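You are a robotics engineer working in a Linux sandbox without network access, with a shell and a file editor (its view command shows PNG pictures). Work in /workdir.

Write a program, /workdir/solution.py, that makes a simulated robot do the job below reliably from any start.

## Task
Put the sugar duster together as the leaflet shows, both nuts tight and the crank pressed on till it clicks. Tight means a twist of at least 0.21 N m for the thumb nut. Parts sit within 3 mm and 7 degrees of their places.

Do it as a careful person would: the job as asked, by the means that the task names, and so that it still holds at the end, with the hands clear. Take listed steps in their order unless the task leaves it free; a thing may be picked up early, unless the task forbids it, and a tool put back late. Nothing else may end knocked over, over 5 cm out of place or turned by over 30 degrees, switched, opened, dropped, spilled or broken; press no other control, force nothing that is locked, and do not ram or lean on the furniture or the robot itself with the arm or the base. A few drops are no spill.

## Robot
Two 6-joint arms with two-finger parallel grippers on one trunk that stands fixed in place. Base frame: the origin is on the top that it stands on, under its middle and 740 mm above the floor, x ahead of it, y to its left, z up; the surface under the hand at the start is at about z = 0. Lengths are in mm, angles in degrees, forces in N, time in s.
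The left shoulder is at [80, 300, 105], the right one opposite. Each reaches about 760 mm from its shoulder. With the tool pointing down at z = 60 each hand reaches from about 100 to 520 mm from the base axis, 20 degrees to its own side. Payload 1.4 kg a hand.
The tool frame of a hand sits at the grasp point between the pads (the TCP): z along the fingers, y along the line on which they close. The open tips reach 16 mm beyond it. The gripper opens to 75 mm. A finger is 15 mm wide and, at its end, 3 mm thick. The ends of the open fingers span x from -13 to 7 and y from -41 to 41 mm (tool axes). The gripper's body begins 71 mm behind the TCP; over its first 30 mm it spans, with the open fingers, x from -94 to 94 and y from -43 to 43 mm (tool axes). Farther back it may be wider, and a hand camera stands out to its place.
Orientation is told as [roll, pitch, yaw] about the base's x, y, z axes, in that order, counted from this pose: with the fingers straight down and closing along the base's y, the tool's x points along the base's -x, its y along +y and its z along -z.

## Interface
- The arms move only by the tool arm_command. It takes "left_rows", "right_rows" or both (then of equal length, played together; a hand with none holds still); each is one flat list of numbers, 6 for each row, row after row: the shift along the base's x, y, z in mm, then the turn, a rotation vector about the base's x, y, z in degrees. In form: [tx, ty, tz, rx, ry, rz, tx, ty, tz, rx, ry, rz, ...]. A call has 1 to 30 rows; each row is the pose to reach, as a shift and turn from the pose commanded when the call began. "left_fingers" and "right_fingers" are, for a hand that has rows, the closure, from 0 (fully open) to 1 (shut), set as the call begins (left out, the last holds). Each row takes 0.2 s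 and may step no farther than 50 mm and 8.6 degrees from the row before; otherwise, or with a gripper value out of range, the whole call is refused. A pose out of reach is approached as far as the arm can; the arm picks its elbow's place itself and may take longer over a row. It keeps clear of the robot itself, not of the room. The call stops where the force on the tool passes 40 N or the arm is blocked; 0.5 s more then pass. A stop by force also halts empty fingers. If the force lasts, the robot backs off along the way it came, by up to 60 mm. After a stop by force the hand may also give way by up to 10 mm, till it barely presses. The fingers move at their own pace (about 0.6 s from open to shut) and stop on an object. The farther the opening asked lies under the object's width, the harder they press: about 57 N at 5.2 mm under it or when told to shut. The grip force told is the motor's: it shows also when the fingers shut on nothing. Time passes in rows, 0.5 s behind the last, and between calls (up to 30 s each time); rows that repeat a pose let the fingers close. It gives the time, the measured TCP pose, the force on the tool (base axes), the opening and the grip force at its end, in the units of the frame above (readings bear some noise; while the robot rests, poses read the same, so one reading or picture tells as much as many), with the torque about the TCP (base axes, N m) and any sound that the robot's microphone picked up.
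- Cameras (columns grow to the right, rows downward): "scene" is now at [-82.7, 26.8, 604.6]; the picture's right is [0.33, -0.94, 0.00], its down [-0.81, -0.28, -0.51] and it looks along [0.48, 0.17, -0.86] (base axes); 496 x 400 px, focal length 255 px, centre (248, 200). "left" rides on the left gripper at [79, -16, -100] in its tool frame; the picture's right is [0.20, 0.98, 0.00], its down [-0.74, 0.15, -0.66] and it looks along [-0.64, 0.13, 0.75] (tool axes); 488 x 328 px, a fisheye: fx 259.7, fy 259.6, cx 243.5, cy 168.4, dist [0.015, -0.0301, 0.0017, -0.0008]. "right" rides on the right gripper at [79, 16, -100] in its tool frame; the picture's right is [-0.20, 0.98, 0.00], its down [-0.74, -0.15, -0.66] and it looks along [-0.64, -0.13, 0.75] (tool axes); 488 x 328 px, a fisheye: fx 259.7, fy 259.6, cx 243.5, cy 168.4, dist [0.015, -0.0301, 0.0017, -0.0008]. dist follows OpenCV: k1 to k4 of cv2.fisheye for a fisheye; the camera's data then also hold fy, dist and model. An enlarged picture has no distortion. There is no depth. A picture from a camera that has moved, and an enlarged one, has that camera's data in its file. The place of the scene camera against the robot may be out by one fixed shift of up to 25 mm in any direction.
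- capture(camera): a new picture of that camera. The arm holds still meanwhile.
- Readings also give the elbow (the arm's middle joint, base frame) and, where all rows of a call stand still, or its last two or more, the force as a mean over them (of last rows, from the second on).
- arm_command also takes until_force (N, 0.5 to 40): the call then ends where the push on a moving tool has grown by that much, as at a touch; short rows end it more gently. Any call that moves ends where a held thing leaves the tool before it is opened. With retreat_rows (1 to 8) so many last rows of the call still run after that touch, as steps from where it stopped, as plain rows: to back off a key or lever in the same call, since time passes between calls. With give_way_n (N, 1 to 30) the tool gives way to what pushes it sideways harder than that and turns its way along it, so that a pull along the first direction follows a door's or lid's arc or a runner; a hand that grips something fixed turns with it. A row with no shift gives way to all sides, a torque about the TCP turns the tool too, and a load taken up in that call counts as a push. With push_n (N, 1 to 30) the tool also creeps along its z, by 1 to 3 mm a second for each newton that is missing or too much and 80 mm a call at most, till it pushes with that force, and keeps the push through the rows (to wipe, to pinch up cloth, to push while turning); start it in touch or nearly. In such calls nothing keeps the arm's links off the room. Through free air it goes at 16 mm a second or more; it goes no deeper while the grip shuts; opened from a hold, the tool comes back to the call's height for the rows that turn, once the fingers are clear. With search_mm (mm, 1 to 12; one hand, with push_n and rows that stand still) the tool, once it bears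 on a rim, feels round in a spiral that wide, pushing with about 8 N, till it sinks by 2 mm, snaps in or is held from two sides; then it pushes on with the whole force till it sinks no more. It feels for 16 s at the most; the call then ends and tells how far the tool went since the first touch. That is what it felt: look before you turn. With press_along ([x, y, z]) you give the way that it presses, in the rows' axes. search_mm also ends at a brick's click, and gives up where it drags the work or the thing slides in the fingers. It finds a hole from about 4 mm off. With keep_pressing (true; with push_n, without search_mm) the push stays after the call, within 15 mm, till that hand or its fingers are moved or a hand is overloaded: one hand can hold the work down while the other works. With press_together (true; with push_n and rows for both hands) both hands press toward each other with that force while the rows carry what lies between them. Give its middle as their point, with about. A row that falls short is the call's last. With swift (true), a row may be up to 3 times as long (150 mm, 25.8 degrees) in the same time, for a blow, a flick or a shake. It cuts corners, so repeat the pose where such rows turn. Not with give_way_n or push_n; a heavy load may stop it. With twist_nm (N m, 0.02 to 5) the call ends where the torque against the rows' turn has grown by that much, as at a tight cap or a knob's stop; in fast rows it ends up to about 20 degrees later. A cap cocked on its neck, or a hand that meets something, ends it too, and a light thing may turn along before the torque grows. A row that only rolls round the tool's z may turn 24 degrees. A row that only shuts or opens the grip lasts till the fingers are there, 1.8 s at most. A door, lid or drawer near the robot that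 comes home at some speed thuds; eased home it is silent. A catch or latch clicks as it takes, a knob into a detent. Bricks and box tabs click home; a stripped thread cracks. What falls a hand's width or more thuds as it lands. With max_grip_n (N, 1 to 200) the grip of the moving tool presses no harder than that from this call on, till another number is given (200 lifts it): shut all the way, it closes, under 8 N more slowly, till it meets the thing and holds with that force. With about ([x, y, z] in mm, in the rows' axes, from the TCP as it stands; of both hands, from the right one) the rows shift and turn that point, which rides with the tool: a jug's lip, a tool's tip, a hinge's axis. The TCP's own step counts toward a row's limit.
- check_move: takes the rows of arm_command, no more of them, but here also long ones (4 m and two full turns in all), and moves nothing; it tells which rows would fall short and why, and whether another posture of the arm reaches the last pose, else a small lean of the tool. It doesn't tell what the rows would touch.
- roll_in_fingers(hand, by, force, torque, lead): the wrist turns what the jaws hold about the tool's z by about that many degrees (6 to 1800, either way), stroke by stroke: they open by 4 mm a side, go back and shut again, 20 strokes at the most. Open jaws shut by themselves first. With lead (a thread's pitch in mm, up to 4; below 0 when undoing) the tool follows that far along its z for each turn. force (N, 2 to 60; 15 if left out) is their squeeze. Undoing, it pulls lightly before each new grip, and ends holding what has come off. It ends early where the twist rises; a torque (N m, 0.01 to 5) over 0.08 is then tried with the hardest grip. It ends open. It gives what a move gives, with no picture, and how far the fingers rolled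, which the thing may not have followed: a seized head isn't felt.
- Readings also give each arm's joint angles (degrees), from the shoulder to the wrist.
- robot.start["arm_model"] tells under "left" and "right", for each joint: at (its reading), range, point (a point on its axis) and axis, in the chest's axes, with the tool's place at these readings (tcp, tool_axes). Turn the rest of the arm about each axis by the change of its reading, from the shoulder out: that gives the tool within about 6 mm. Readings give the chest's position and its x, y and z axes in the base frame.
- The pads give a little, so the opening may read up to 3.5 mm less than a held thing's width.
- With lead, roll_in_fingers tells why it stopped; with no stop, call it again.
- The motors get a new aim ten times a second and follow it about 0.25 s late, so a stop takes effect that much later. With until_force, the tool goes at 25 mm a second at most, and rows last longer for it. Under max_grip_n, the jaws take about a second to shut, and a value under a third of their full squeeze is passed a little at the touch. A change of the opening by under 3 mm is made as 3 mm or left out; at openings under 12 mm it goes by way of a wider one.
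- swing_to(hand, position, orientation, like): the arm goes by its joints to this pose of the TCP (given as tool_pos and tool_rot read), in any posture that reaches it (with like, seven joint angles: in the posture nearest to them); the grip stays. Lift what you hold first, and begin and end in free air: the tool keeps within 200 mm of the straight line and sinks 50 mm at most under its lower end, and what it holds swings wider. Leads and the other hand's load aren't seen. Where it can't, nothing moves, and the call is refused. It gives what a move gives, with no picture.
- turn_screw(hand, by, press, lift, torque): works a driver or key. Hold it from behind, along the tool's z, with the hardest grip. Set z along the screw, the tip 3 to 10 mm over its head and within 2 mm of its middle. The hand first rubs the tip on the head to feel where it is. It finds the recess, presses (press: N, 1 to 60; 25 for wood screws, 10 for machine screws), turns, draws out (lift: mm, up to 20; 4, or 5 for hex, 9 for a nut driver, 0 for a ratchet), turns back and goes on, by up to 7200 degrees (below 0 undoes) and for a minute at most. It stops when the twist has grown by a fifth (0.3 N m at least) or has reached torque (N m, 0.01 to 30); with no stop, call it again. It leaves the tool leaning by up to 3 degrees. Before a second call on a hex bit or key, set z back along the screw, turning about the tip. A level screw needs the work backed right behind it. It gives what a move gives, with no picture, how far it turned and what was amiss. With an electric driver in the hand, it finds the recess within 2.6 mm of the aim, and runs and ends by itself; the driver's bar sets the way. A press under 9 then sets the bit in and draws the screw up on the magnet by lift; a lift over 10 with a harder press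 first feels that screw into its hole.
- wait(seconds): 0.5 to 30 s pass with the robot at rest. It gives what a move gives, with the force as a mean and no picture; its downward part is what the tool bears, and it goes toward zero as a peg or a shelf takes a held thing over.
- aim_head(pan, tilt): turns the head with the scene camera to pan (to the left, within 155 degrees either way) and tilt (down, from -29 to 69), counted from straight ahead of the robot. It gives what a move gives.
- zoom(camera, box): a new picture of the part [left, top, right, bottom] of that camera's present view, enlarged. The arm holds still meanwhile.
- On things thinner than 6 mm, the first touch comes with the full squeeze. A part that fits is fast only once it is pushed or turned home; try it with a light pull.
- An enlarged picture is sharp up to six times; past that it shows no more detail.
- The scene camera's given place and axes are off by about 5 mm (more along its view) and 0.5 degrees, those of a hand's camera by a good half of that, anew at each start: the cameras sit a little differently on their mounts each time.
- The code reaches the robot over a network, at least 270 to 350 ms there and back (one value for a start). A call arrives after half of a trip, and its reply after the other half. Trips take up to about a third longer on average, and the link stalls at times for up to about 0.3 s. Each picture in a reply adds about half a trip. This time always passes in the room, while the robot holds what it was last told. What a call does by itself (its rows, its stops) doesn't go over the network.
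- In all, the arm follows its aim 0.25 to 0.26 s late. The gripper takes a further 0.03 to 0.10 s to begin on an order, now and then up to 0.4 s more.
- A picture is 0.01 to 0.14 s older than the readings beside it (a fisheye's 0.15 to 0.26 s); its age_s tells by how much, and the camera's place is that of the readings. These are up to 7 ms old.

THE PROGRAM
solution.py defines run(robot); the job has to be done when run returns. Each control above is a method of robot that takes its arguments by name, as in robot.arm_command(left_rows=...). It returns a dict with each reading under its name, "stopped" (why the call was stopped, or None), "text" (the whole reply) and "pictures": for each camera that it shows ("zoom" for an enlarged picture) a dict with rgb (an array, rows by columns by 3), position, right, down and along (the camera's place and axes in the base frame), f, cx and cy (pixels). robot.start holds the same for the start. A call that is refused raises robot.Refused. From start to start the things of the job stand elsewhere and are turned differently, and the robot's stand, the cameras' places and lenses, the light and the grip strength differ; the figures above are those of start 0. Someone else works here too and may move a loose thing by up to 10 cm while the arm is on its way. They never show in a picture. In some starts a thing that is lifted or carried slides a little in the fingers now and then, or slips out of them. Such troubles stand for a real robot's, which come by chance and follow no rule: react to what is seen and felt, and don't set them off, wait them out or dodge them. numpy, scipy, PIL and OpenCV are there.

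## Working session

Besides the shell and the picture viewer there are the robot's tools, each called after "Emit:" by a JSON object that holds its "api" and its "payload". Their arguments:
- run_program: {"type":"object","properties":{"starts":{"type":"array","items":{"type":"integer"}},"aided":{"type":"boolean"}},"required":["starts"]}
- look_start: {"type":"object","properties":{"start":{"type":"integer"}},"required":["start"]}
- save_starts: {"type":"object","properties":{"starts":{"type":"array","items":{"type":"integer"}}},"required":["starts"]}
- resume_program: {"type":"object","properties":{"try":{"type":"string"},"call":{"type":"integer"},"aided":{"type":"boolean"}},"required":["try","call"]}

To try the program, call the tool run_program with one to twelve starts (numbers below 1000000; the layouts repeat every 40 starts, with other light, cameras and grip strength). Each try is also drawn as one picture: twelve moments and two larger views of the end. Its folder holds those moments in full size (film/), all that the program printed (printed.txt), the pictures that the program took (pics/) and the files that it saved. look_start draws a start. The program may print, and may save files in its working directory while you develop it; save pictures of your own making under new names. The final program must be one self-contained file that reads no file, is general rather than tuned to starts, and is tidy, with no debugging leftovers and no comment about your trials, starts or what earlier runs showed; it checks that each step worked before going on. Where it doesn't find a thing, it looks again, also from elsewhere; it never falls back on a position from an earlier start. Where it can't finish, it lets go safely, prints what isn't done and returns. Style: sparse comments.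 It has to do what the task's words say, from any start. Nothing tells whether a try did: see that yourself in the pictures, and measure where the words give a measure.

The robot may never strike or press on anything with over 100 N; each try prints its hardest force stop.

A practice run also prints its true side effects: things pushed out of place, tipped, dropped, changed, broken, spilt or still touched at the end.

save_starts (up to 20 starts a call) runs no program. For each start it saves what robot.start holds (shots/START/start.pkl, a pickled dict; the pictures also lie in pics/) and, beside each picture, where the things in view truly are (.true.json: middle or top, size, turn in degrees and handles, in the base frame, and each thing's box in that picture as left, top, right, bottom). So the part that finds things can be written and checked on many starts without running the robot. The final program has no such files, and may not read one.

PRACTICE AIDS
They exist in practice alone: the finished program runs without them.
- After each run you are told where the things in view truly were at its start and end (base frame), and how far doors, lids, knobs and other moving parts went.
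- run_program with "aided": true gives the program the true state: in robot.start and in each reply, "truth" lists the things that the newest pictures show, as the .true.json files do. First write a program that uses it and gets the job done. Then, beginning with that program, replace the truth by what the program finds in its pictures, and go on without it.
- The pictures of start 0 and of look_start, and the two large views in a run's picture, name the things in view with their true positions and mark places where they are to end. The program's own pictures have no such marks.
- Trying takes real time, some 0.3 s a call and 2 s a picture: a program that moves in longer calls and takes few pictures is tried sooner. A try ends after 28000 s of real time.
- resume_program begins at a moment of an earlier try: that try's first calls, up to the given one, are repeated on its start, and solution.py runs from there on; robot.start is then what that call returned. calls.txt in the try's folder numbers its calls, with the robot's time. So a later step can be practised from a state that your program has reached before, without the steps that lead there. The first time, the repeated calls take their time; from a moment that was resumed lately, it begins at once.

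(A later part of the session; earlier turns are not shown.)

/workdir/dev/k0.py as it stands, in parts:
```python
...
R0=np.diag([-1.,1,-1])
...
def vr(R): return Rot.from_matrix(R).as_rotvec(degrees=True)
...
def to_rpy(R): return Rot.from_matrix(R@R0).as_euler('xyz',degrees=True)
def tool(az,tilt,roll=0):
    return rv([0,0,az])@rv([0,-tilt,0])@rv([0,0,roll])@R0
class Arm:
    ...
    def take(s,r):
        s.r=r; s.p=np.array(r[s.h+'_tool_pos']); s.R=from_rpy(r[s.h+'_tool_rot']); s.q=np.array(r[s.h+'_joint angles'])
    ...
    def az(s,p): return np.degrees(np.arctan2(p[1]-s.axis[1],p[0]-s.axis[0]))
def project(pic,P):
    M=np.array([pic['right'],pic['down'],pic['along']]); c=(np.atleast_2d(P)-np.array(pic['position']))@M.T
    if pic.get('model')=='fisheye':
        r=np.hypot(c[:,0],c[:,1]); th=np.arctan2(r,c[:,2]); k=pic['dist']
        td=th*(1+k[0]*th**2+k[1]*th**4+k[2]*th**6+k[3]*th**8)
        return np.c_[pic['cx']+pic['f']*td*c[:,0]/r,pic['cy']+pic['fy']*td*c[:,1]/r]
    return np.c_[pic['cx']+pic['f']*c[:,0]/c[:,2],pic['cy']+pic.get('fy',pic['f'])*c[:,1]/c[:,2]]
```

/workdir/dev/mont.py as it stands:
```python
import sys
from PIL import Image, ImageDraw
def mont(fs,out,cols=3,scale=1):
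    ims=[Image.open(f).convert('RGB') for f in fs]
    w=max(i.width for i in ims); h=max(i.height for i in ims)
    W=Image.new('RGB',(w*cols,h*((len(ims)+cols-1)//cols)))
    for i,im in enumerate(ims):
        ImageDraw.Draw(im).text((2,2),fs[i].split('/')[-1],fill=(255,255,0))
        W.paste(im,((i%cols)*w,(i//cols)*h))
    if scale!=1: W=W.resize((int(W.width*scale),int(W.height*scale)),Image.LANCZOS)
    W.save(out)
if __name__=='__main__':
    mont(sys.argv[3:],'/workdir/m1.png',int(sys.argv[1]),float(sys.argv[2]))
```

```bash
cd /workdir; cat >> dev/k0.py <<'EOF'

SIDE={'left':1,'right':-1}
QLO=np.array([-148.,-88,2,-88,2,-118]); QHI=np.array([173.,118,175,88,178,118])
def Rx(a): c,s=np.cos(np.radians(a)),np.sin(np.radians(a)); return np.array([[1,0,0],[0,c,-s],[0,s,c]])
def Ry(a): c,s=np.cos(np.radians(a)),np.sin(np.radians(a)); return np.array([[c,0,s],[0,1,0],[-s,0,c]])
def Rz(a): c,s=np.cos(np.radians(a)),np.sin(np.radians(a)); return np.array([[c,-s,0],[s,c,0],[0,0,1]])
def fk(h,q,full=False):
    s=SIDE[h]
    A=Rz(-s*q[0]); p0=np.array([60,300.*s,105]); p1=p0+A@[20,0,0]
    B=A@Ry(q[1]); p2=p1+B@[0,0,264]
    C=B@Ry(q[2]-90); p3=p2+C@[245,0,60]
    D=C@Ry(q[3]-90); p4=p3+D@[0,0,-74]
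    E=D@Rx(s*(q[4]-90)); F=E@Rz(s*q[5]); p=p4+F@[-44.05,0,-166.27]
    if full: return p,F@R0,[p0,p1,p2,p3,p4,p4],[-s*A[:,2],A[:,1],A[:,1],A[:,1],s*D[:,0],s*E[:,2]]
    return p,F@R0
def ik(h,p,R):
    s=SIDE[h]; F=R@R0; W=p-F@[-44.05,0,-166.27]-[60,300*s,105]
    a=np.degrees(np.arctan2(W[1],W[0])); G=Rz(-a)@F
    q5=-np.degrees(np.arcsin(np.clip(G[1,2],-1,1))); ph=np.degrees(np.arctan2(G[0,2],G[2,2])); q6=np.degrees(np.arctan2(G[1,0],G[1,1]))
    x=np.hypot(W[0],W[1])-20+74*np.sin(np.radians(ph)); z=W[2]+74*np.cos(np.radians(ph))
    L=np.hypot(245,60); c=(x*x+z*z-264**2-L*L)/(2*264*L)
    if abs(c)>1: return None
    e=np.arccos(c); q2=np.degrees(np.arctan2(x,z)-np.arctan2(L*np.sin(e),264+L*np.cos(e))); q3=np.degrees(e+np.arctan2(60,245))
    return np.array([-s*a,q2,q3,ph+180-q2-q3,90+s*q5,s*q6])
def margin(q): return -99 if q is None else min((q-QLO).min(),(QHI-q).min())
def q6(r,h): return np.delete(np.array(r[h+'_joint angles']),2)
def jgo(A,q1,**k):
    q0=q6(A.r,A.h); p0,Rs=fk(A.h,q0)
    for n in range(2,200):
        P=[fk(A.h,q0+(q1-q0)*i/n) for i in range(n+1)]
        if all(np.linalg.norm(P[i+1][0]-P[i][0])<40 and np.linalg.norm(vr(P[i+1][1]@P[i][1].T))<7.5 for i in range(n)): break
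    i=0
    while i<n:
        j=min(n,i+20)
        rows=[float(x) for p,R in P[i+1:j+1] for x in np.r_[p-P[i][0],vr(R@P[i][1].T)]]
        r=A.robot.arm_command(**{A.h+'_rows':rows},**k); A.take(r); i=j
        if r['stopped'] or 'reach' in r['text']: print('!!',r['stopped'],[l for l in r['text'].split('\n') if 'reach' in l])
    return r
EOF
cat > dev/t1.py <<'EOF'
import sys; sys.path.insert(0,'/workdir/dev')
from k0 import *
import pickle
np.set_printoptions(precision=2,suppress=True,linewidth=150)
for s in (0,5,6,9):
  st=pickle.load(open(f'shots/{s}/start.pkl','rb'))
  for h in ('left','right'):
    q=q6(st,h); p,R=fk(h,q); print(p-st[h+'_tool_pos'],to_rpy(R)-st[h+'_tool_rot'],ik(h,p,R)-q)
q=np.array([30,20,70,40,120,50.])
for h in ('left','right'): print(ik(h,*fk(h,q)))
EOF
python3 dev/t1.py
cat > dev/e2.py <<'EOF'
import time,os,pickle
def run(robot):
    T={}
    for t in robot.start['truth']: T.setdefault(t['name'],t)
    rng=np.random.default_rng(1)
    c=np.array(T['duster base']['centre']); data=[]
    arms={h:Arm(robot,h) for h in SIDE}
    park=np.array([0,-35,90,60,90,0.])
    for h in arms: jgo(arms[h],np.r_[q6(arms[h].r,h)[0],park[1:]]); jgo(arms[h],park)
    for h,A in arms.items():
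        n=0
        while n<22:
            R=tool(A.az(c)+rng.uniform(-45,45),rng.uniform(-5,45),rng.uniform(-70,70))
            d=R@np.array([-.33,0,.94]); dist=rng.uniform(230,380)
            p=c-d*dist-R@[79,0,-100]; q=ik(h,p,R)
            if margin(q)<4 or q[2]<28 or p[2]<165: continue
            n+=1
            jgo(A,q)
            r=robot.capture(camera=h); pic=r['pictures'][h]
            u=project(pic,c)[0]; w=min(260*330/dist,300)
            x0=int(np.clip(u[0]-w/2,0,488-w)); y0=int(np.clip(u[1]-w/3,0,328-w*2/3))
            z=robot.zoom(camera=h,box=[x0,y0,x0+int(w),y0+int(w*2/3)])
            data.append(dict(h=h,q=q,r={k:v for k,v in A.r.items() if k!='pictures'},pic=pic,zoom=z['pictures']['zoom']))
        jgo(A,park)
    r=robot.capture(camera='scene'); pic=r['pictures']['scene']; u=project(pic,c)[0]
    z=robot.zoom(camera='scene',box=[int(u[0]-55),int(u[1]-45),int(u[0]+55),int(u[1]+45)])
    pickle.dump(dict(data=data,T=T,scene=pic,szoom=z['pictures']['zoom']),open('cal.pkl','wb'))
EOF
cat dev/k0.py dev/e2.py > solution.py
```

```text
[-0.06 -0.3  -0.09] [ 0.01 -0.09 -0.  ] [-0.  0. -0.  0.  0. -0.]
[-0.11 -0.07  0.03] [-0.01  0.01 -0.  ] [ 0.  0.  0. -0.  0.  0.]
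[-0.25  0.14 -0.11] [0.03 0.03 0.  ] [ 0. -0.  0. -0.  0.  0.]
[0.08 0.   0.01] [-0.02  0.01 -0.  ] [-0.  0. -0.  0.  0. -0.]
[ 0.09 -0.39  0.38] [ 0.01 -0.09 -0.  ] [-0.  0.  0. -0.  0. -0.]
[-0.08 -0.11 -0.17] [ 0.    0.07 -0.  ] [-0. -0.  0. -0.  0.  0.]
[-0.05  0.1  -0.12] [ 0.01  0.04 -0.1 ] [-0. -0.  0. -0.  0.  0.]
[-0.08  0.02  0.43] [-0.02  0.01 -0.  ] [-0.  0. -0.  0.  0. -0.]
[ 30.  20.  70.  40. 120.  50.]
[ 30.  20.  70.  40. 120.  50.]
```

Emit:
{"api": "run_program", "payload": {"starts": [1,4], "aided": true}}

```text
start 1: the program ran to its end; ended at 181 s after 141 calls; force stops 0; side effects: none; picture: runs/005_start1/film.png
truly, at the start (base frame, mm): duster base middle [346.0, 91.0, 22.0], turned -98.0 degrees; bearing ring middle [272.0, 264.0, 9.0], turned -169.0 degrees; catch pan middle [292.0, 450.0, 16.0], turned -90.0 degrees; wire grid middle [448.0, 450.0, 17.0], turned -90.0 degrees; hopper bridge middle [488.0, -210.0, 17.0], turned -90.0 degrees; square column middle [495.0, 345.0, 66.0], turned -90.0 degrees; square column middle [495.0, 290.0, 66.0], turned -90.0 degrees; spout collar middle [164.0, -352.0, 15.0], turned -79.0 degrees; hopper tube middle [145.0, -144.0, 26.0], turned 131.0 degrees; sieve cup middle [254.0, -250.0, 32.0], turned -13.0 degrees; stirring paddle middle [361.0, -126.0, 49.0], turned -126.0 degrees; hopper lid middle [343.0, -203.0, 12.0], turned 125.0 degrees; shaft bush middle [356.0, -278.0, 14.0], turned -178.0 degrees; thumb nut middle [325.0, 320.0, 11.0], turned -90.0 degrees; thumb nut middle [368.0, 310.0, 11.0], turned 107.0 degrees; crank handle middle [427.0, -180.0, 19.0], turned 86.0 degrees
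truly, at the end (base frame, mm): duster base middle [346.0, 91.0, 22.0], turned -98.0 degrees; bearing ring middle [272.0, 264.0, 9.0], turned -169.0 degrees; catch pan middle [292.0, 450.0, 16.0], turned -90.0 degrees; wire grid middle [448.0, 450.0, 17.0], turned -90.0 degrees; hopper bridge middle [488.0, -210.0, 17.0], turned -90.0 degrees; square column middle [495.0, 345.0, 66.0], turned -90.0 degrees; square column middle [495.0, 290.0, 66.0], turned -90.0 degrees; spout collar middle [164.0, -352.0, 15.0], turned -79.0 degrees; hopper tube middle [145.0, -144.0, 26.0], turned 131.0 degrees; sieve cup middle [254.0, -250.0, 32.0], turned -13.0 degrees; stirring paddle middle [361.0, -126.0, 49.0], turned -126.0 degrees; hopper lid middle [343.0, -203.0, 12.0], turned 125.0 degrees; shaft bush middle [356.0, -278.0, 14.0], turned -178.0 degrees; thumb nut middle [325.0, 320.0, 11.0], turned -90.0 degrees; thumb nut middle [368.0, 310.0, 11.0], turned 107.0 degrees; crank handle middle [427.0, -180.0, 19.0], turned 86.0 degrees

start 4: the program ran to its end; ended at 180 s after 141 calls; force stops 0; side effects: none; picture: runs/005_start4/film.png
truly, at the start (base frame, mm): duster base middle [373.0, -40.0, 22.0], turned 175.0 degrees; bearing ring middle [138.0, 154.0, 5.0], turned 18.0 degrees; catch pan middle [292.0, 350.0, 16.0], turned -90.0 degrees; wire grid middle [448.0, 350.0, 17.0], turned -90.0 degrees; hopper bridge middle [488.0, -310.0, 17.0], turned -90.0 degrees; square column middle [495.0, 245.0, 66.0], turned -90.0 degrees; square column middle [495.0, 190.0, 66.0], turned -90.0 degrees; spout collar middle [258.0, -225.0, 19.0], turned -90.0 degrees; hopper tube middle [136.0, -415.0, 26.0], turned 136.0 degrees;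 sieve cup middle [146.0, -227.0, 28.0], turned -177.0 degrees; stirring paddle middle [333.0, -207.0, 49.0], turned 31.0 degrees; hopper lid middle [317.0, -399.0, 12.0], turned -100.0 degrees; shaft bush middle [321.0, -460.0, 10.0], turned 85.0 degrees; thumb nut middle [349.0, 194.0, 11.0], turned -113.0 degrees; thumb nut middle [411.0, 230.0, 11.0], turned -41.0 degrees; crank handle middle [405.0, -409.0, 19.0], turned -44.0 degrees
truly, at the end (base frame, mm): duster base middle [373.0, -40.0, 22.0], turned 175.0 degrees; bearing ring middle [138.0, 154.0, 5.0], turned 18.0 degrees; catch pan middle [292.0, 350.0, 16.0], turned -90.0 degrees; wire grid middle [448.0, 350.0, 17.0], turned -90.0 degrees; hopper bridge middle [488.0, -310.0, 17.0], turned -90.0 degrees; square column middle [495.0, 245.0, 66.0], turned -90.0 degrees; square column middle [495.0, 190.0, 66.0], turned -90.0 degrees; spout collar middle [258.0, -225.0, 19.0], turned -90.0 degrees; hopper tube middle [136.0, -415.0, 26.0], turned 136.0 degrees; sieve cup middle [146.0, -227.0, 28.0], turned -177.0 degrees; stirring paddle middle [333.0, -207.0, 49.0], turned 31.0 degrees; hopper lid middle [317.0, -399.0, 12.0], turned -100.0 degrees; shaft bush middle [321.0, -460.0, 10.0], turned 85.0 degrees; thumb nut middle [349.0, 194.0, 11.0], turned -113.0 degrees; thumb nut middle [411.0, 230.0, 11.0], turned -41.0 degrees; crank handle middle [405.0, -409.0, 19.0], turned -44.0 degrees
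```

```bash
cd /workdir; cat runs/005_start1/printed.txt; ls -la --time-style=full-iso runs/005_start*/cal.pkl; python3 dev/mont.py 6 0.65 $(ls runs/005_start1/pics/*zoom.png | sed -n '1~2p')
```

```text
-rw-r--r-- 1 agent agent 53980609 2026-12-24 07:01:38.507069221 +0000 runs/005_start1/cal.pkl
-rw-r--r-- 1 agent agent 53980722 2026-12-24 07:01:40.303069287 +0000 runs/005_start4/cal.pkl
```

View /workdir/m1.png

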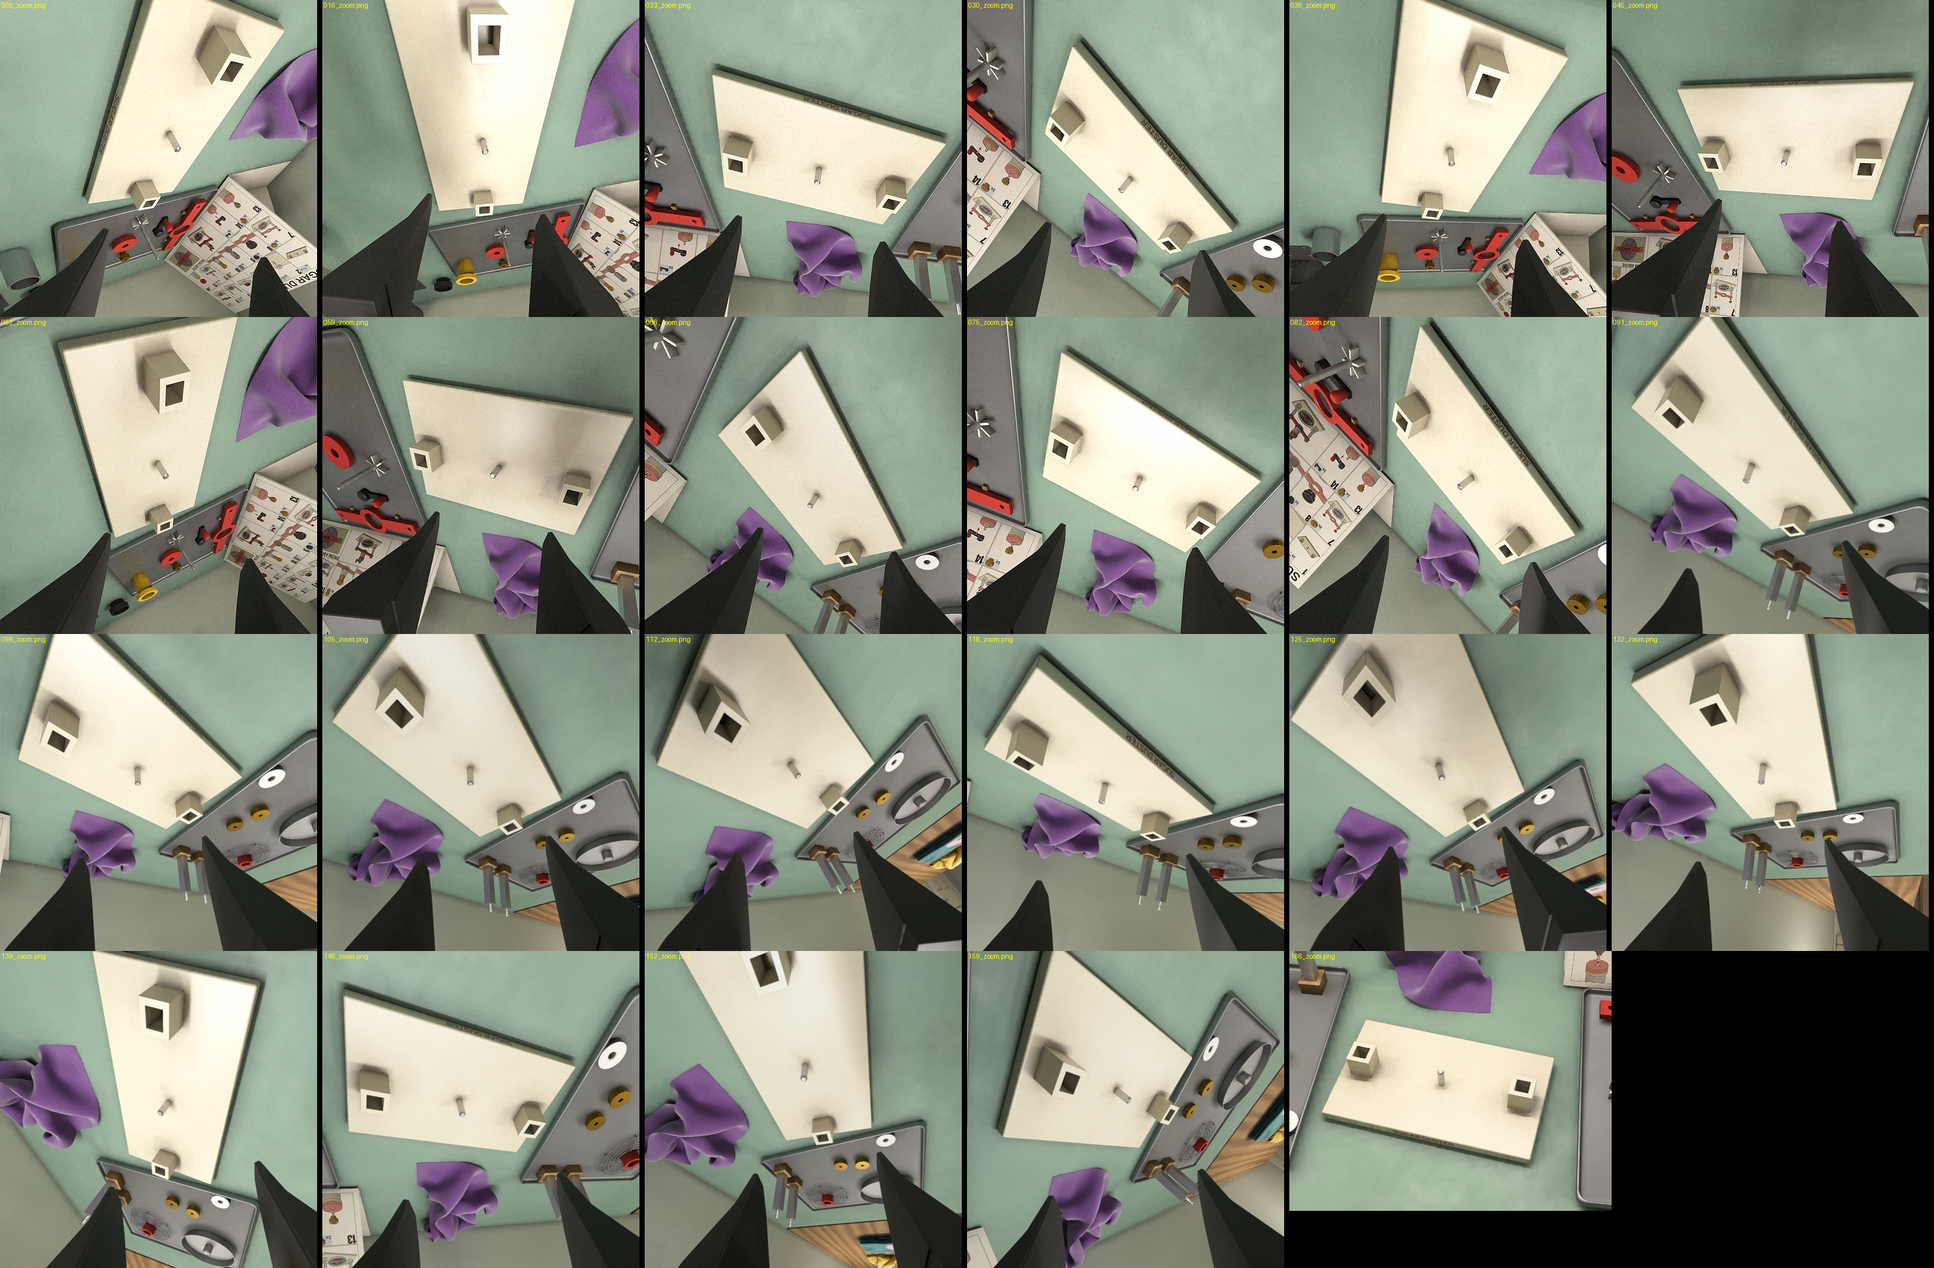

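```bash
cd /workdir; cat > dev/v0.py <<'EOF'
import numpy as np, cv2
from scipy.spatial.transform import Rotation as Rot
from scipy.ndimage import map_coordinates
def pose(R=np.eye(3),p=(0,0,0)):
    T=np.eye(4); T[:3,:3]=R; T[:3,3]=p; return T
def inv(T): return pose(T[:3,:3].T,-T[:3,:3].T@T[:3,3])
def app(T,P): return np.asarray(P,float)@T[:3,:3].T+T[:3,3]
def expm(x): return pose(Rot.from_rotvec(x[3:],degrees=True).as_matrix(),x[:3])
def logm(T): return np.r_[T[:3,3],Rot.from_matrix(T[:3,:3]).as_rotvec(degrees=True)]
def campose(pic):
    U,_,V=np.linalg.svd(np.array([pic['right'],pic['down'],pic['along']]).T); return pose(U@V,pic['position'])

class Shape:
    def __init__(s): s.solids=[]; s.segs=[]; s.circles=[]; s.sides=[]
    def circle(s,r,z,c=(0,0)): s.circles.append((c[0],c[1],z,r)); return s
    def side(s,r,z0,z1,c=(0,0),r1=None): s.sides.append((c[0],c[1],r,z0,r if r1 is None else r1,z1)); return s
    def seg(s,a,b): s.segs.append(np.array([a,b],float)); return s
    def rect(s,hx,hy,z,c=(0,0)):
        P=[(c[0]+a*hx,c[1]+b*hy,z) for a,b in ((-1,-1),(1,-1),(1,1),(-1,1))]
        for i in range(4): s.seg(P[i-1],P[i])
        return s
    def posts(s,hx,hy,z0,z1,c=(0,0)):
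        for a in (-1,1):
            for b in (-1,1): s.seg((c[0]+a*hx,c[1]+b*hy,z0),(c[0]+a*hx,c[1]+b*hy,z1))
        return s
    def cyl(s,r,z0,z1,c=(0,0),bore=0):
        s.solids.append((('c',c,r,z0,z1),('c',c,bore,z0-1,z1+1) if bore else None)); return s
    def box(s,hx,hy,z0,z1,c=(0,0),bore=0):
        f=lambda a,b,d:('p',np.r_[np.eye(3),-np.eye(3)],np.array([c[0]+a,c[1]+b,z1+d,a-c[0],b-c[1],d-z0]))
        s.solids.append((f(hx,hy,0),f(bore,bore,1) if bore else None)); return s
    def samples(s,eye,step,counts=None):
        P=[];D=[];N=[]
        def count(l):
            n=counts[len(N)] if counts is not None else max(2,int(l/step)); N.append(n); return (np.arange(n)+.5)/n
        def line(a,b):
            t=count(np.linalg.norm(b-a))[:,None]; P.append(a+(b-a)*t); D.append(np.tile((b-a)/np.linalg.norm(b-a),(len(t),1)))
        for a,b in s.segs: line(a,b)
        for x,y,z,r in s.circles:
            t=count(max(2*np.pi*r,12*step))*2*np.pi; c,n=np.cos(t),np.sin(t)
            P.append(np.c_[x+r*c,y+r*n,z+0*t]); D.append(np.c_[-n,c,0*t])
        for x,y,r0,z0,r1,z1 in s.sides:
            d=np.hypot(eye[0]-x,eye[1]-y); re=r0+(r1-r0)*(eye[2]-z0)/(z1-z0)
            w=np.arccos(np.clip(re/d,-1,1)); a0=np.arctan2(eye[1]-y,eye[0]-x)
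            for a in (a0-w,a0+w):
                line(np.array([x+r0*np.cos(a),y+r0*np.sin(a),z0]),np.array([x+r1*np.cos(a),y+r1*np.sin(a),z1]))
        return np.vstack(P),np.vstack(D),N
    def hides(s,eye,P,skip=.4):
        D=eye-P; L=np.linalg.norm(D,axis=1); D=D/L[:,None]; out=np.zeros(len(P),bool)
        for body,hole in s.solids:
            a,b=span(body,P,D); a=np.maximum(a,0); b=np.minimum(b,L); l=b-a
            if hole:
                c,d=span(hole,P,D); l=l-np.maximum(0,np.minimum(b,d)-np.maximum(a,c))
            out|=l>skip
        return out
def span(prim,P,D):
    if prim[0]=='p':
        den=D@prim[1].T; den=np.where(np.abs(den)<1e-9,1e-9,den); t=(prim[2]-P@prim[1].T)/den
        return np.where(den<0,t,-1e9).max(1),np.where(den>0,t,1e9).min(1)
    _,c,r,z0,z1=prim; Q=P[:,:2]-c
    A=(D[:,:2]**2).sum(1)+1e-12; B=(Q*D[:,:2]).sum(1); w=np.sqrt(np.maximum(B*B-A*((Q*Q).sum(1)-r*r),0))
    dz=np.where(np.abs(D[:,2])<1e-9,1e-9,D[:,2]); t0,t1=(z0-P[:,2])/dz,(z1-P[:,2])/dz
    return np.maximum((-B-w)/A,np.minimum(t0,t1)),np.minimum((-B+w)/A,np.maximum(t0,t1))

class View:
    def __init__(s,pic):
        s.pic=pic; s.rgb=np.asarray(pic['rgb']); s.f=pic['f']; s.c=np.array([pic['cx'],pic['cy']])-.5; s.T=campose(pic)
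        s.h,s.w=s.rgb.shape[:2]
        im=cv2.GaussianBlur(s.rgb.astype(np.float32),(0,0),.8); s.im=im
        s.gx=cv2.Sobel(im,-1,1,0,scale=1/8); s.gy=cv2.Sobel(im,-1,0,1,scale=1/8); s._dt=None
    def px(s,C): return C[...,:2]/np.maximum(C[...,2:],1)*s.f+s.c
    def inside(s,u,m=3): return (u[...,0]>m)&(u[...,0]<s.w-1-m)&(u[...,1]>m)&(u[...,1]<s.h-1-m)
    def dt(s):
        if s._dt is None:
            xx,yy,xy=(s.gx**2).mean(2),(s.gy**2).mean(2),(s.gx*s.gy).mean(2)
            a=.5*np.arctan2(2*xy,xx-yy); m=np.sqrt(np.maximum((xx+yy)/2+np.sqrt(((xx-yy)/2)**2+xy**2),0))
            e=cv2.Canny((m*np.cos(a)*16).astype(np.int16),(m*np.sin(a)*16).astype(np.int16),2*16,4*16,L2gradient=True)>0
            s._dt=np.array([cv2.distanceTransform((~(e&(np.abs(np.cos(a-k*np.pi/8))>.94))).astype(np.uint8),cv2.DIST_L2,3) for k in range(8)])
        return s._dt
def visible(view,shape,T,others=(),px=4,counts=None):
    eye=inv(T)[:3,3]; P,D,N=shape.samples(eye,px*np.linalg.norm(T[:3,3])/view.f,counts)
    C=app(T,P); u=view.px(C); ok=view.inside(u)&(C[:,2]>20)&~shape.hides(eye,P)
    for sh,To in others:
        Ti=inv(To); ok&=~sh.hides(Ti[:3,3],app(Ti,C))
    return P,D,N,ok
def normals(view,T,P,D):
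    u=view.px(app(T,P)); t=view.px(app(T,P+.05*D))-u; t/=np.linalg.norm(t,axis=1)[:,None]+1e-12
    return u,np.c_[-t[:,1],t[:,0]]
def candidates(view,u,n,reach,k=3):
    s=np.arange(-reach-1,reach+1.01,.5); X=(u[:,None,0]+n[:,None,0]*s).astype(np.float32); Y=(u[:,None,1]+n[:,None,1]*s).astype(np.float32)
    gx=cv2.remap(view.gx,X,Y,cv2.INTER_CUBIC); gy=cv2.remap(view.gy,X,Y,cv2.INTER_CUBIC)
    a=np.sqrt(((gx*n[:,None,None,0]+gy*n[:,None,None,1])**2).mean(2)); b=np.sqrt(((gy*n[:,None,None,0]-gx*n[:,None,None,1])**2).mean(2))
    m=a[:,1:-1]; peak=np.where((m>a[:,:-2])&(m>=a[:,2:])&(m>1.2)&(b[:,1:-1]<.5*m+.3),m,0)
    i=np.argsort(-peak,axis=1)[:,:k]; r=np.arange(len(u))[:,None]; w=peak[r,i]
    off=s[i+1]+.25*(a[r,i]-a[r,i+2])/np.minimum(a[r,i]-2*a[r,i+1]+a[r,i+2],-1e-6)
    return np.where(w>0,off,1e3),w
def jac(view,T,P,n):
    C=app(T,P); z=C[:,2]
    g=np.c_[n[:,0],n[:,1],-(n[:,0]*C[:,0]+n[:,1]*C[:,1])/z]*(view.f/z)[:,None]@T[:3,:3]
    return np.c_[g,np.cross(P,g)*np.pi/180]
def coarse(view,shape,T,cov,others=(),rng=np.random.default_rng(0)):
    P,D,N,ok=visible(view,shape,T,others,px=7); P,D=P[ok],D[ok]
    u,n=normals(view,T,P,D); k=np.round(np.arctan2(n[:,1],n[:,0])*8/np.pi).astype(int)%8; dt=view.dt()
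    mu=np.zeros(6); S=cov; best=None; I=np.linalg.inv(cov)
    for it,cap in enumerate((25,15,10,6,4,3)):
        X=rng.multivariate_normal(mu,S,1500 if it==0 else 600)
        if best is not None: X[:len(best)]=best
        R=T[:3,:3]@Rot.from_rotvec(X[:,3:],degrees=True).as_matrix(); C=P@R.transpose(0,2,1)+app(T,X[:,:3])[:,None]
        U=view.px(C); ins=view.inside(U,0); U=np.where(ins[...,None],U+.5,0).astype(int)
        cost=np.where(ins,np.minimum(dt[k,U[...,1],U[...,0]],cap),cap*.6).mean(1)/cap+.002*((X@I)*X).sum(1)
        best=X[np.argsort(cost)[:30]]; mu=best[:10].mean(0); S=np.cov(best.T)*1.3+cov*1e-3
    return T@expm(best[0])
def refine(view,shape,T,cov,others=(),T0=None,sched=((6,3),(4,1.5),(3,.8),(2,.6))):
    T0=T if T0 is None else T0; I=np.linalg.inv(cov)
    for reach,sig in sched:
        P,D,N,ok=visible(view,shape,T,others); P,D=P[ok],D[ok]
        u,n=normals(view,T,P,D); off,st=candidates(view,u,n,reach); r=np.arange(len(u))
        for it in range(4):
            e=off-((view.px(app(T,P))-u)*n).sum(1)[:,None]
            W=np.minimum(st/6,1)/(1+(e/sig)**2)**2; j=W.argmax(1); w=W[r,j]; e=e[r,j]
            J=jac(view,T,P,n); H=(J.T*w)@J*.2
            T=T@expm(np.linalg.solve(H+I,(J.T*w)@e*.2+I@logm(inv(T)@T0)))
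    good=np.abs(e)<1
    return dict(T=T,H=H,hit=good.mean(),rms=np.sqrt((e[good]**2).mean()),P=P,e=e,w=w,N=N,ok=ok,n=n,u=u+n*off[r,j][:,None])
def draw(view,items,scale=2):
    im=cv2.resize(view.rgb,None,fx=scale,fy=scale,interpolation=cv2.INTER_CUBIC)
    for f in items:
        for p,e in zip(view.px(app(f['T'],f['P'])),f['e']):
            cv2.circle(im,tuple(np.round(((p+.5)*scale-.5)*16).astype(int)),16,(0,255,0) if abs(e)<1 else (255,0,255),-1,cv2.LINE_AA,4)
    return im
def adj(T):
    R,p=T[:3,:3],T[:3,3]; K=np.array([[0,-p[2],p[1]],[p[2],0,-p[0]],[-p[1],p[0],0]])
    return np.block([[R,K@R*np.pi/180],[np.zeros((3,3)),R]])
EOF
cat > dev/t2.py <<'EOF'
import sys; sys.path.insert(0,'/workdir/dev')
from k0 import *
from v0 import *
import pickle,time
from PIL import Image
np.set_printoptions(precision=2,suppress=True,linewidth=150)
def base(t=12,sx=100,so=14,si=8.5,top=44,pr=4,pt=38):
    s=Shape().box(125,75,0,t).rect(125,75,t).cyl(pr,t,pt).side(pr,t,pt-2)
    for x in (-sx,sx): s.box(so,so,t,top,(x,0),si).rect(so,so,top,(x,0)).rect(si,si,top,(x,0)).posts(so,so,t,top,(x,0))
    return s
if __name__=='__main__':
  for run in sys.argv[1:]:
    D=pickle.load(open(run+'/cal.pkl','rb')); b=D['T']['duster base']; B=pose(Rz(b['yaw']),b['centre'][:2]+[0])
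    ims=[]; out=[]
    for d in D['data']:
        t0=time.time(); v=View(d['zoom']); T=inv(v.T)@B; A=adj(inv(T)); cov=A@np.diag([6,6,6,3,3,3.])**2@A.T
        sh=base(); f=max((refine(v,sh,coarse(v,sh,T,cov),cov,T0=T) for _ in range(2)),key=lambda f:f['hit'])
        Tc=B@inv(f['T']); print(d['h'],'%.2f %.2f %.2fs'%(f['hit'],f['rms'],time.time()-t0),logm(inv(v.T)@Tc)); ims.append(draw(v,[f])); out.append(f['T'])
    pickle.dump(out,open(run+'/fit.pkl','wb'))
  Image.fromarray(np.vstack([np.hstack(ims[0:2]),np.hstack(ims[30:32])])).resize((1500,1500),Image.LANCZOS).save('m1.png')
EOF
python3 dev/t2.py runs/005_start1
```

```text
left 0.82 0.23 0.22s [ 2.66  6.66 -2.51 -3.2  -1.97  0.65]
left 0.79 0.26 0.23s [-0.36  2.01 -3.32 -0.08 -3.18 -0.11]
left 0.85 0.28 0.19s [-0.14 -2.65  2.69 -3.12 -0.69  1.74]
left 0.74 0.39 0.18s [-1.93  3.25 -8.93  1.13 -2.69 -0.44]
left 0.80 0.25 0.17s [ 1.02  3.8  -8.21  1.65 -2.71 -0.31]
left 0.78 0.28 0.19s [ 2.24  2.74 -0.96 -2.48 -2.75  1.15]
left 0.84 0.27 0.21s [ -1.29   6.98 -16.39   2.68  -0.48   0.99]
left 0.74 0.35 0.21s [ 4.35  1.34 -3.4   1.21 -2.84 -0.5 ]
left 0.80 0.33 0.22s [ 0.79  0.2   4.16 -2.97 -1.17  2.31]
left 0.77 0.27 0.22s [ 2.31  5.47 -8.05  2.08 -2.12  0.12]
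left 0.78 0.25 0.22s [-0.97  2.56 -2.91 -0.31 -3.05 -0.25]
left 0.84 0.24 0.26s [ 2.05  4.96 -2.6  -2.   -2.84 -0.2 ]
left 0.80 0.36 0.23s [ 3.44  4.91  1.64 -2.44 -0.88  3.02]
left 0.79 0.24 0.21s [-0.53  2.54 -0.74 -0.75 -3.04 -0.7 ]
left 0.79 0.36 0.25s [ 2.43 -0.57 -1.44 -0.98 -3.41  0.07]
left 0.71 0.29 0.22s [ 3.34 -0.8  -1.15 -0.63 -3.31 -0.45]
left 0.78 0.25 0.21s [ 2.85  6.05 -9.73  2.75 -0.99  0.86]
left 0.82 0.37 0.20s [ 1.55  2.83  2.97 -2.68 -0.91  2.2 ]
left 0.77 0.34 0.20s [ 1.12  4.44 -6.25  1.25 -2.63 -0.34]
left 0.82 0.27 0.21s [-0.15  6.6  -7.46  0.14 -3.03 -0.65]
left 0.83 0.25 0.19s [  0.87   7.65 -13.91   0.78  -3.51   0.22]
left 0.82 0.31 0.18s [ 2.32  0.98 -0.02 -2.83 -2.22  0.33]
right 0.72 0.35 0.19s [ 6.34  3.38 -7.63 -3.15  3.18 -0.52]
right 0.70 0.41 0.19s [  2.91   0.07 -11.29  -2.15   3.5    0.31]
right 0.76 0.28 0.17s [ 5.96  3.15 -1.66 -2.8   3.11 -1.39]
right 0.78 0.29 0.17s [-0.72 12.53  7.5  -2.2   0.05 -4.58]
right 0.78 0.41 0.21s [ 2.31  1.77  1.99 -3.57  3.53 -2.58]
right 0.75 0.32 0.21s [  3.13  -2.01 -15.22  -0.56   4.02  -0.16]
right 0.78 0.26 0.20s [ 0.79 -3.23  4.38 -3.16  3.32 -4.1 ]
right 0.77 0.23 0.22s [ 5.62  1.64 -1.67 -2.62  3.85 -1.94]
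right 0.67 0.37 0.21s [ 9.81  5.53 -7.25 -2.28  2.58 -0.62]
right 0.82 0.29 0.21s [ 2.7  13.26  1.81 -3.54  1.5  -2.34]
right 0.84 0.34 0.18s [ 2.23 -1.83  4.48 -3.51  2.89 -3.82]
right 0.76 0.26 0.24s [ 2.89 -2.57 -7.28 -1.31  4.24 -1.05]
right 0.75 0.36 0.18s [ 1.54  6.06  3.62 -3.54  2.11 -3.  ]
right 0.82 0.34 0.18s [ 2.63  2.08  4.92 -3.45  2.43 -4.15]
right 0.76 0.29 0.19s [ 2.29 10.49  5.41 -3.36  0.93 -3.  ]
right 0.79 0.40 0.18s [-6.49 13.31  6.57 -1.69  0.41 -5.34]
right 0.77 0.33 0.18s [ 5.09  0.61 -6.68 -1.93  4.04 -0.79]
right 0.79 0.28 0.20s [ 1.05  3.47  6.91 -2.58  2.16 -5.19]
right 0.79 0.25 0.18s [ 4.29  4.25  6.4  -3.46  2.12 -3.94]
right 0.77 0.26 0.21s [ 3.97  0.5  -4.72 -2.2   3.95 -1.39]
right 0.84 0.34 0.22s [-4.38 -4.02  2.59 -2.52  3.9  -4.95]
right 0.81 0.37 0.21s [-8.68 11.37  8.58  0.16  1.48 -6.49]
```

View /workdir/m1.png

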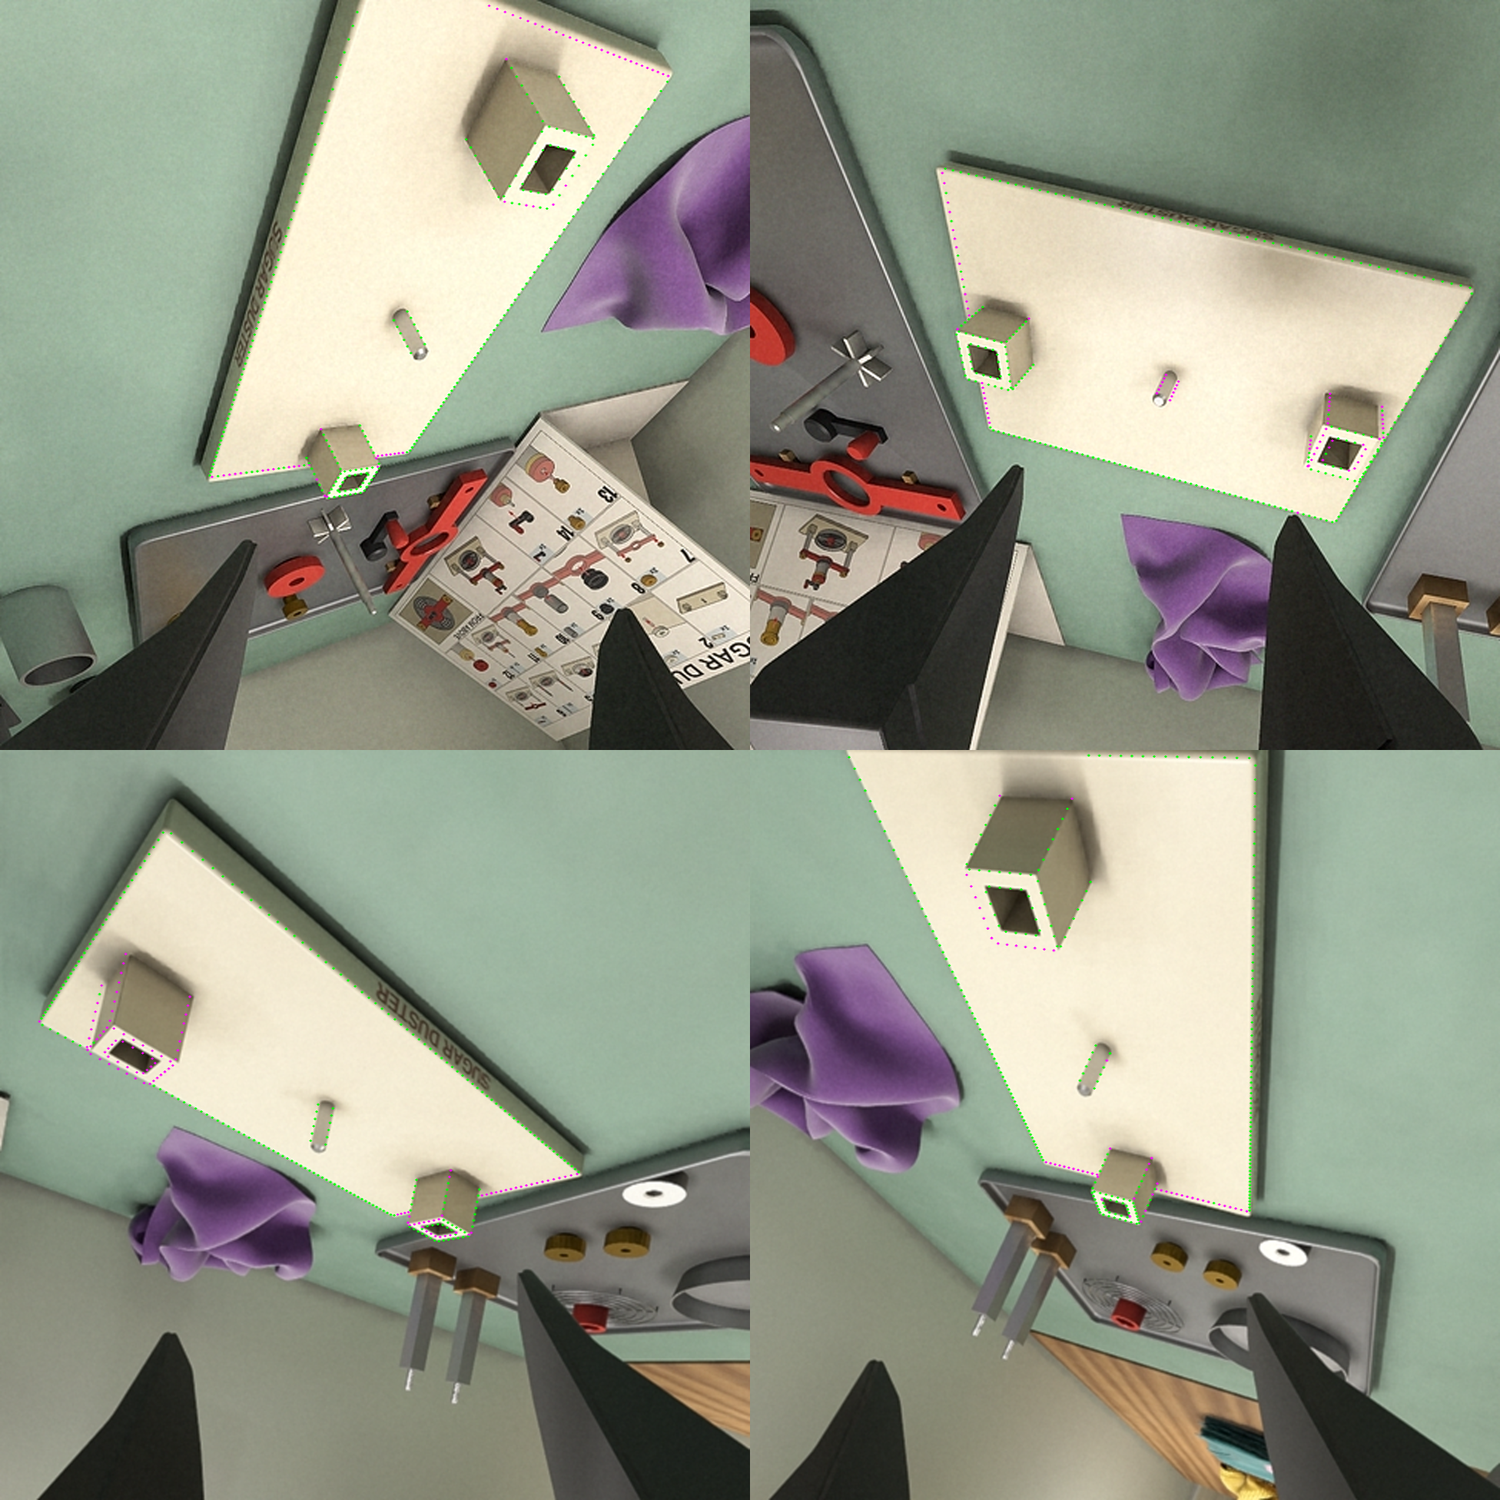

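```bash
cd /workdir; cat > dev/geo.py <<'EOF'
from v0 import *
def geofit(factory,par,free,obs,rounds=4,scheds=None,verbose=True):
    """obs: list of dict(view,T,cov,others); refines par[free] and each T"""
    par=dict(par)
    for rd in range(rounds):
        sh=factory(**par); A=np.eye(len(free))*1e-2; b=np.zeros(len(free)); hits=[]
        sched=((6,3),(5,2.5)) if rd==0 else ((4,1.5),) if rd<rounds-2 else ((3,.8),)
        for o in obs:
            v=o['view']; f=refine(v,sh,o['T'],o['cov'],o.get('others',()),T0=o.get('T0'),sched=sched); o['T']=T=f['T']; o['fit']=f; hits.append(f['hit'])
            if f['hit']<.3: continue
            eye=inv(T)[:3,3]; P=sh.samples(eye,1,f['N'])[0][f['ok']]; u=v.px(app(T,P))
            e=((f['u']-u)*f['n']).sum(1); e=np.where(f['w']>1e-4,e,0); w=f['w']
            G=np.array([((v.px(app(T,factory(**{**par,k:par[k]+.01}).samples(eye,1,f['N'])[0][f['ok']]))-u)*f['n']).sum(1)/.01 for k in free]).T
            J=jac(v,T,P,f['n']); Hi=np.linalg.inv((J.T*w)@J+5*np.linalg.inv(o['cov'])); GJ=(G.T*w)@J
            A+=(G.T*w)@G-GJ@Hi@GJ.T; b+=(G.T*w)@e-GJ@Hi@((J.T*w)@e+5*np.linalg.inv(o['cov'])@logm(inv(T)@o.get('T0',T)))
        d=np.linalg.solve(A,b)
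        for k,x in zip(free,d): par[k]+=float(x)
        if verbose: print('hit %.2f'%np.mean(hits),{k:round(par[k],2) for k in free})
    return par
EOF
cat > dev/t3.py <<'EOF'
from t2 import *
from geo import *
def base(t=12,sx=100,so=14,si=8.5,top=44,pr=4,pt=38,hx=125,hy=75,px=0,py=0):
    s=Shape().box(hx,hy,0,t).rect(hx,hy,t).cyl(pr,t,pt).side(pr,t+2,pt-3)
    for x in (-sx,sx): s.box(so,so,t,top,(x,0),si).rect(so,so,top,(x,0)).rect(si,si,top,(x,0)).posts(so,so,t,top,(x,0))
    return s
if __name__=='__main__':
  for run in ['runs/005_start1','runs/005_start4']:
    D=pickle.load(open(run+'/cal.pkl','rb')); F=pickle.load(open(run+'/fit.pkl','rb'))
    obs=[dict(view=View(d['zoom']),T=T,cov=np.eye(6)*1e4) for d,T in zip(D['data'],F)]
    par=geofit(base,dict(t=12,sx=100,so=14,si=8.5,top=44,pr=4,hx=125,hy=75),['t','so','si','pr','hx','hy'],obs,rounds=7)
    pickle.dump([(o['T'],o['fit']['H'],o['fit']['hit']) for o in obs],open(run+'/fit2.pkl','wb'))
    print([round(o['fit']['hit'],2) for o in obs], np.mean([o['fit']['rms'] for o in obs]))
EOF
python3 dev/t2.py runs/005_start4 >/dev/null; python3 dev/t3.py
```

```text
hit 0.77 {'t': 12.58, 'so': 14.09, 'si': 8.48, 'pr': 4.03, 'hx': 126.47, 'hy': 75.69}
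hit 0.92 {'t': 12.81, 'so': 14.12, 'si': 8.48, 'pr': 4.04, 'hx': 127.02, 'hy': 76.01}
hit 0.94 {'t': 12.82, 'so': 14.12, 'si': 8.49, 'pr': 4.05, 'hx': 127.13, 'hy': 76.07}
hit 0.94 {'t': 12.81, 'so': 14.12, 'si': 8.49, 'pr': 4.05, 'hx': 127.16, 'hy': 76.11}
hit 0.95 {'t': 12.8, 'so': 14.12, 'si': 8.5, 'pr': 4.05, 'hx': 127.17, 'hy': 76.13}
hit 0.94 {'t': 12.78, 'so': 14.12, 'si': 8.5, 'pr': 4.05, 'hx': 127.16, 'hy': 76.15}
hit 0.95 {'t': 12.78, 'so': 14.12, 'si': 8.5, 'pr': 4.05, 'hx': 127.16, 'hy': 76.15}
[np.float64(0.96), np.float64(0.98), np.float64(0.92), np.float64(0.96), np.float64(0.97), np.float64(0.97), np.float64(0.97), np.float64(0.94), np.float64(0.97), np.float64(0.84), np.float64(0.98), np.float64(0.99), np.float64(0.98), np.float64(0.97), np.float64(0.96), np.float64(0.93), np.float64(0.79), np.float64(0.96), np.float64(0.96), np.float64(0.97), np.float64(0.97), np.float64(0.96), np.float64(0.94), np.float64(0.95), np.float64(0.98), np.float64(0.9), np.float64(0.95), np.float64(0.96), np.float64(0.95), np.float64(0.95), np.float64(0.94), np.float64(0.91), np.float64(0.96), np.float64(0.98), np.float64(0.93), np.float64(0.96), np.float64(0.96), np.float64(0.97), np.float64(0.94), np.float64(0.94), np.float64(0.93), np.float64(0.94), np.float64(0.93), np.float64(0.96)] 0.2034350703982483
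hit 0.73 {'t': 12.56, 'so': 14.17, 'si': 8.4, 'pr': 4.05, 'hx': 126.65, 'hy': 75.88}
hit 0.83 {'t': 12.73, 'so': 14.17, 'si': 8.4, 'pr': 4.04, 'hx': 127.13, 'hy': 76.03}
hit 0.86 {'t': 12.75, 'so': 14.16, 'si': 8.4, 'pr': 4.04, 'hx': 127.29, 'hy': 76.1}
hit 0.86 {'t': 12.75, 'so': 14.15, 'si': 8.4, 'pr': 4.05, 'hx': 127.35, 'hy': 76.13}
hit 0.86 {'t': 12.75, 'so': 14.15, 'si': 8.4, 'pr': 4.05, 'hx': 127.37, 'hy': 76.14}
hit 0.86 {'t': 12.76, 'so': 14.15, 'si': 8.4, 'pr': 4.04, 'hx': 127.33, 'hy': 76.12}
hit 0.86 {'t': 12.76, 'so': 14.15, 'si': 8.41, 'pr': 4.04, 'hx': 127.32, 'hy': 76.12}
[np.float64(0.87), np.float64(0.75), np.float64(0.82), np.float64(0.89), np.float64(0.76), np.float64(0.91), np.float64(0.88), np.float64(0.82), np.float64(0.83), np.float64(0.92), np.float64(0.87), np.float64(0.82), np.float64(0.9), np.float64(0.87), np.float64(0.76), np.float64(0.89), np.float64(0.9), np.float64(0.88), np.float64(0.88), np.float64(0.86), np.float64(0.88), np.float64(0.78), np.float64(0.76), np.float64(0.89), np.float64(0.89), np.float64(0.89), np.float64(0.91), np.float64(0.9), np.float64(0.87), np.float64(0.87), np.float64(0.85), np.float64(0.78), np.float64(0.91), np.float64(0.89), np.float64(0.81), np.float64(0.83), np.float64(0.9), np.float64(0.89), np.float64(0.87), np.float64(0.87), np.float64(0.87), np.float64(0.88), np.float64(0.92), np.float64(0.86)] 0.23452710485727968
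```

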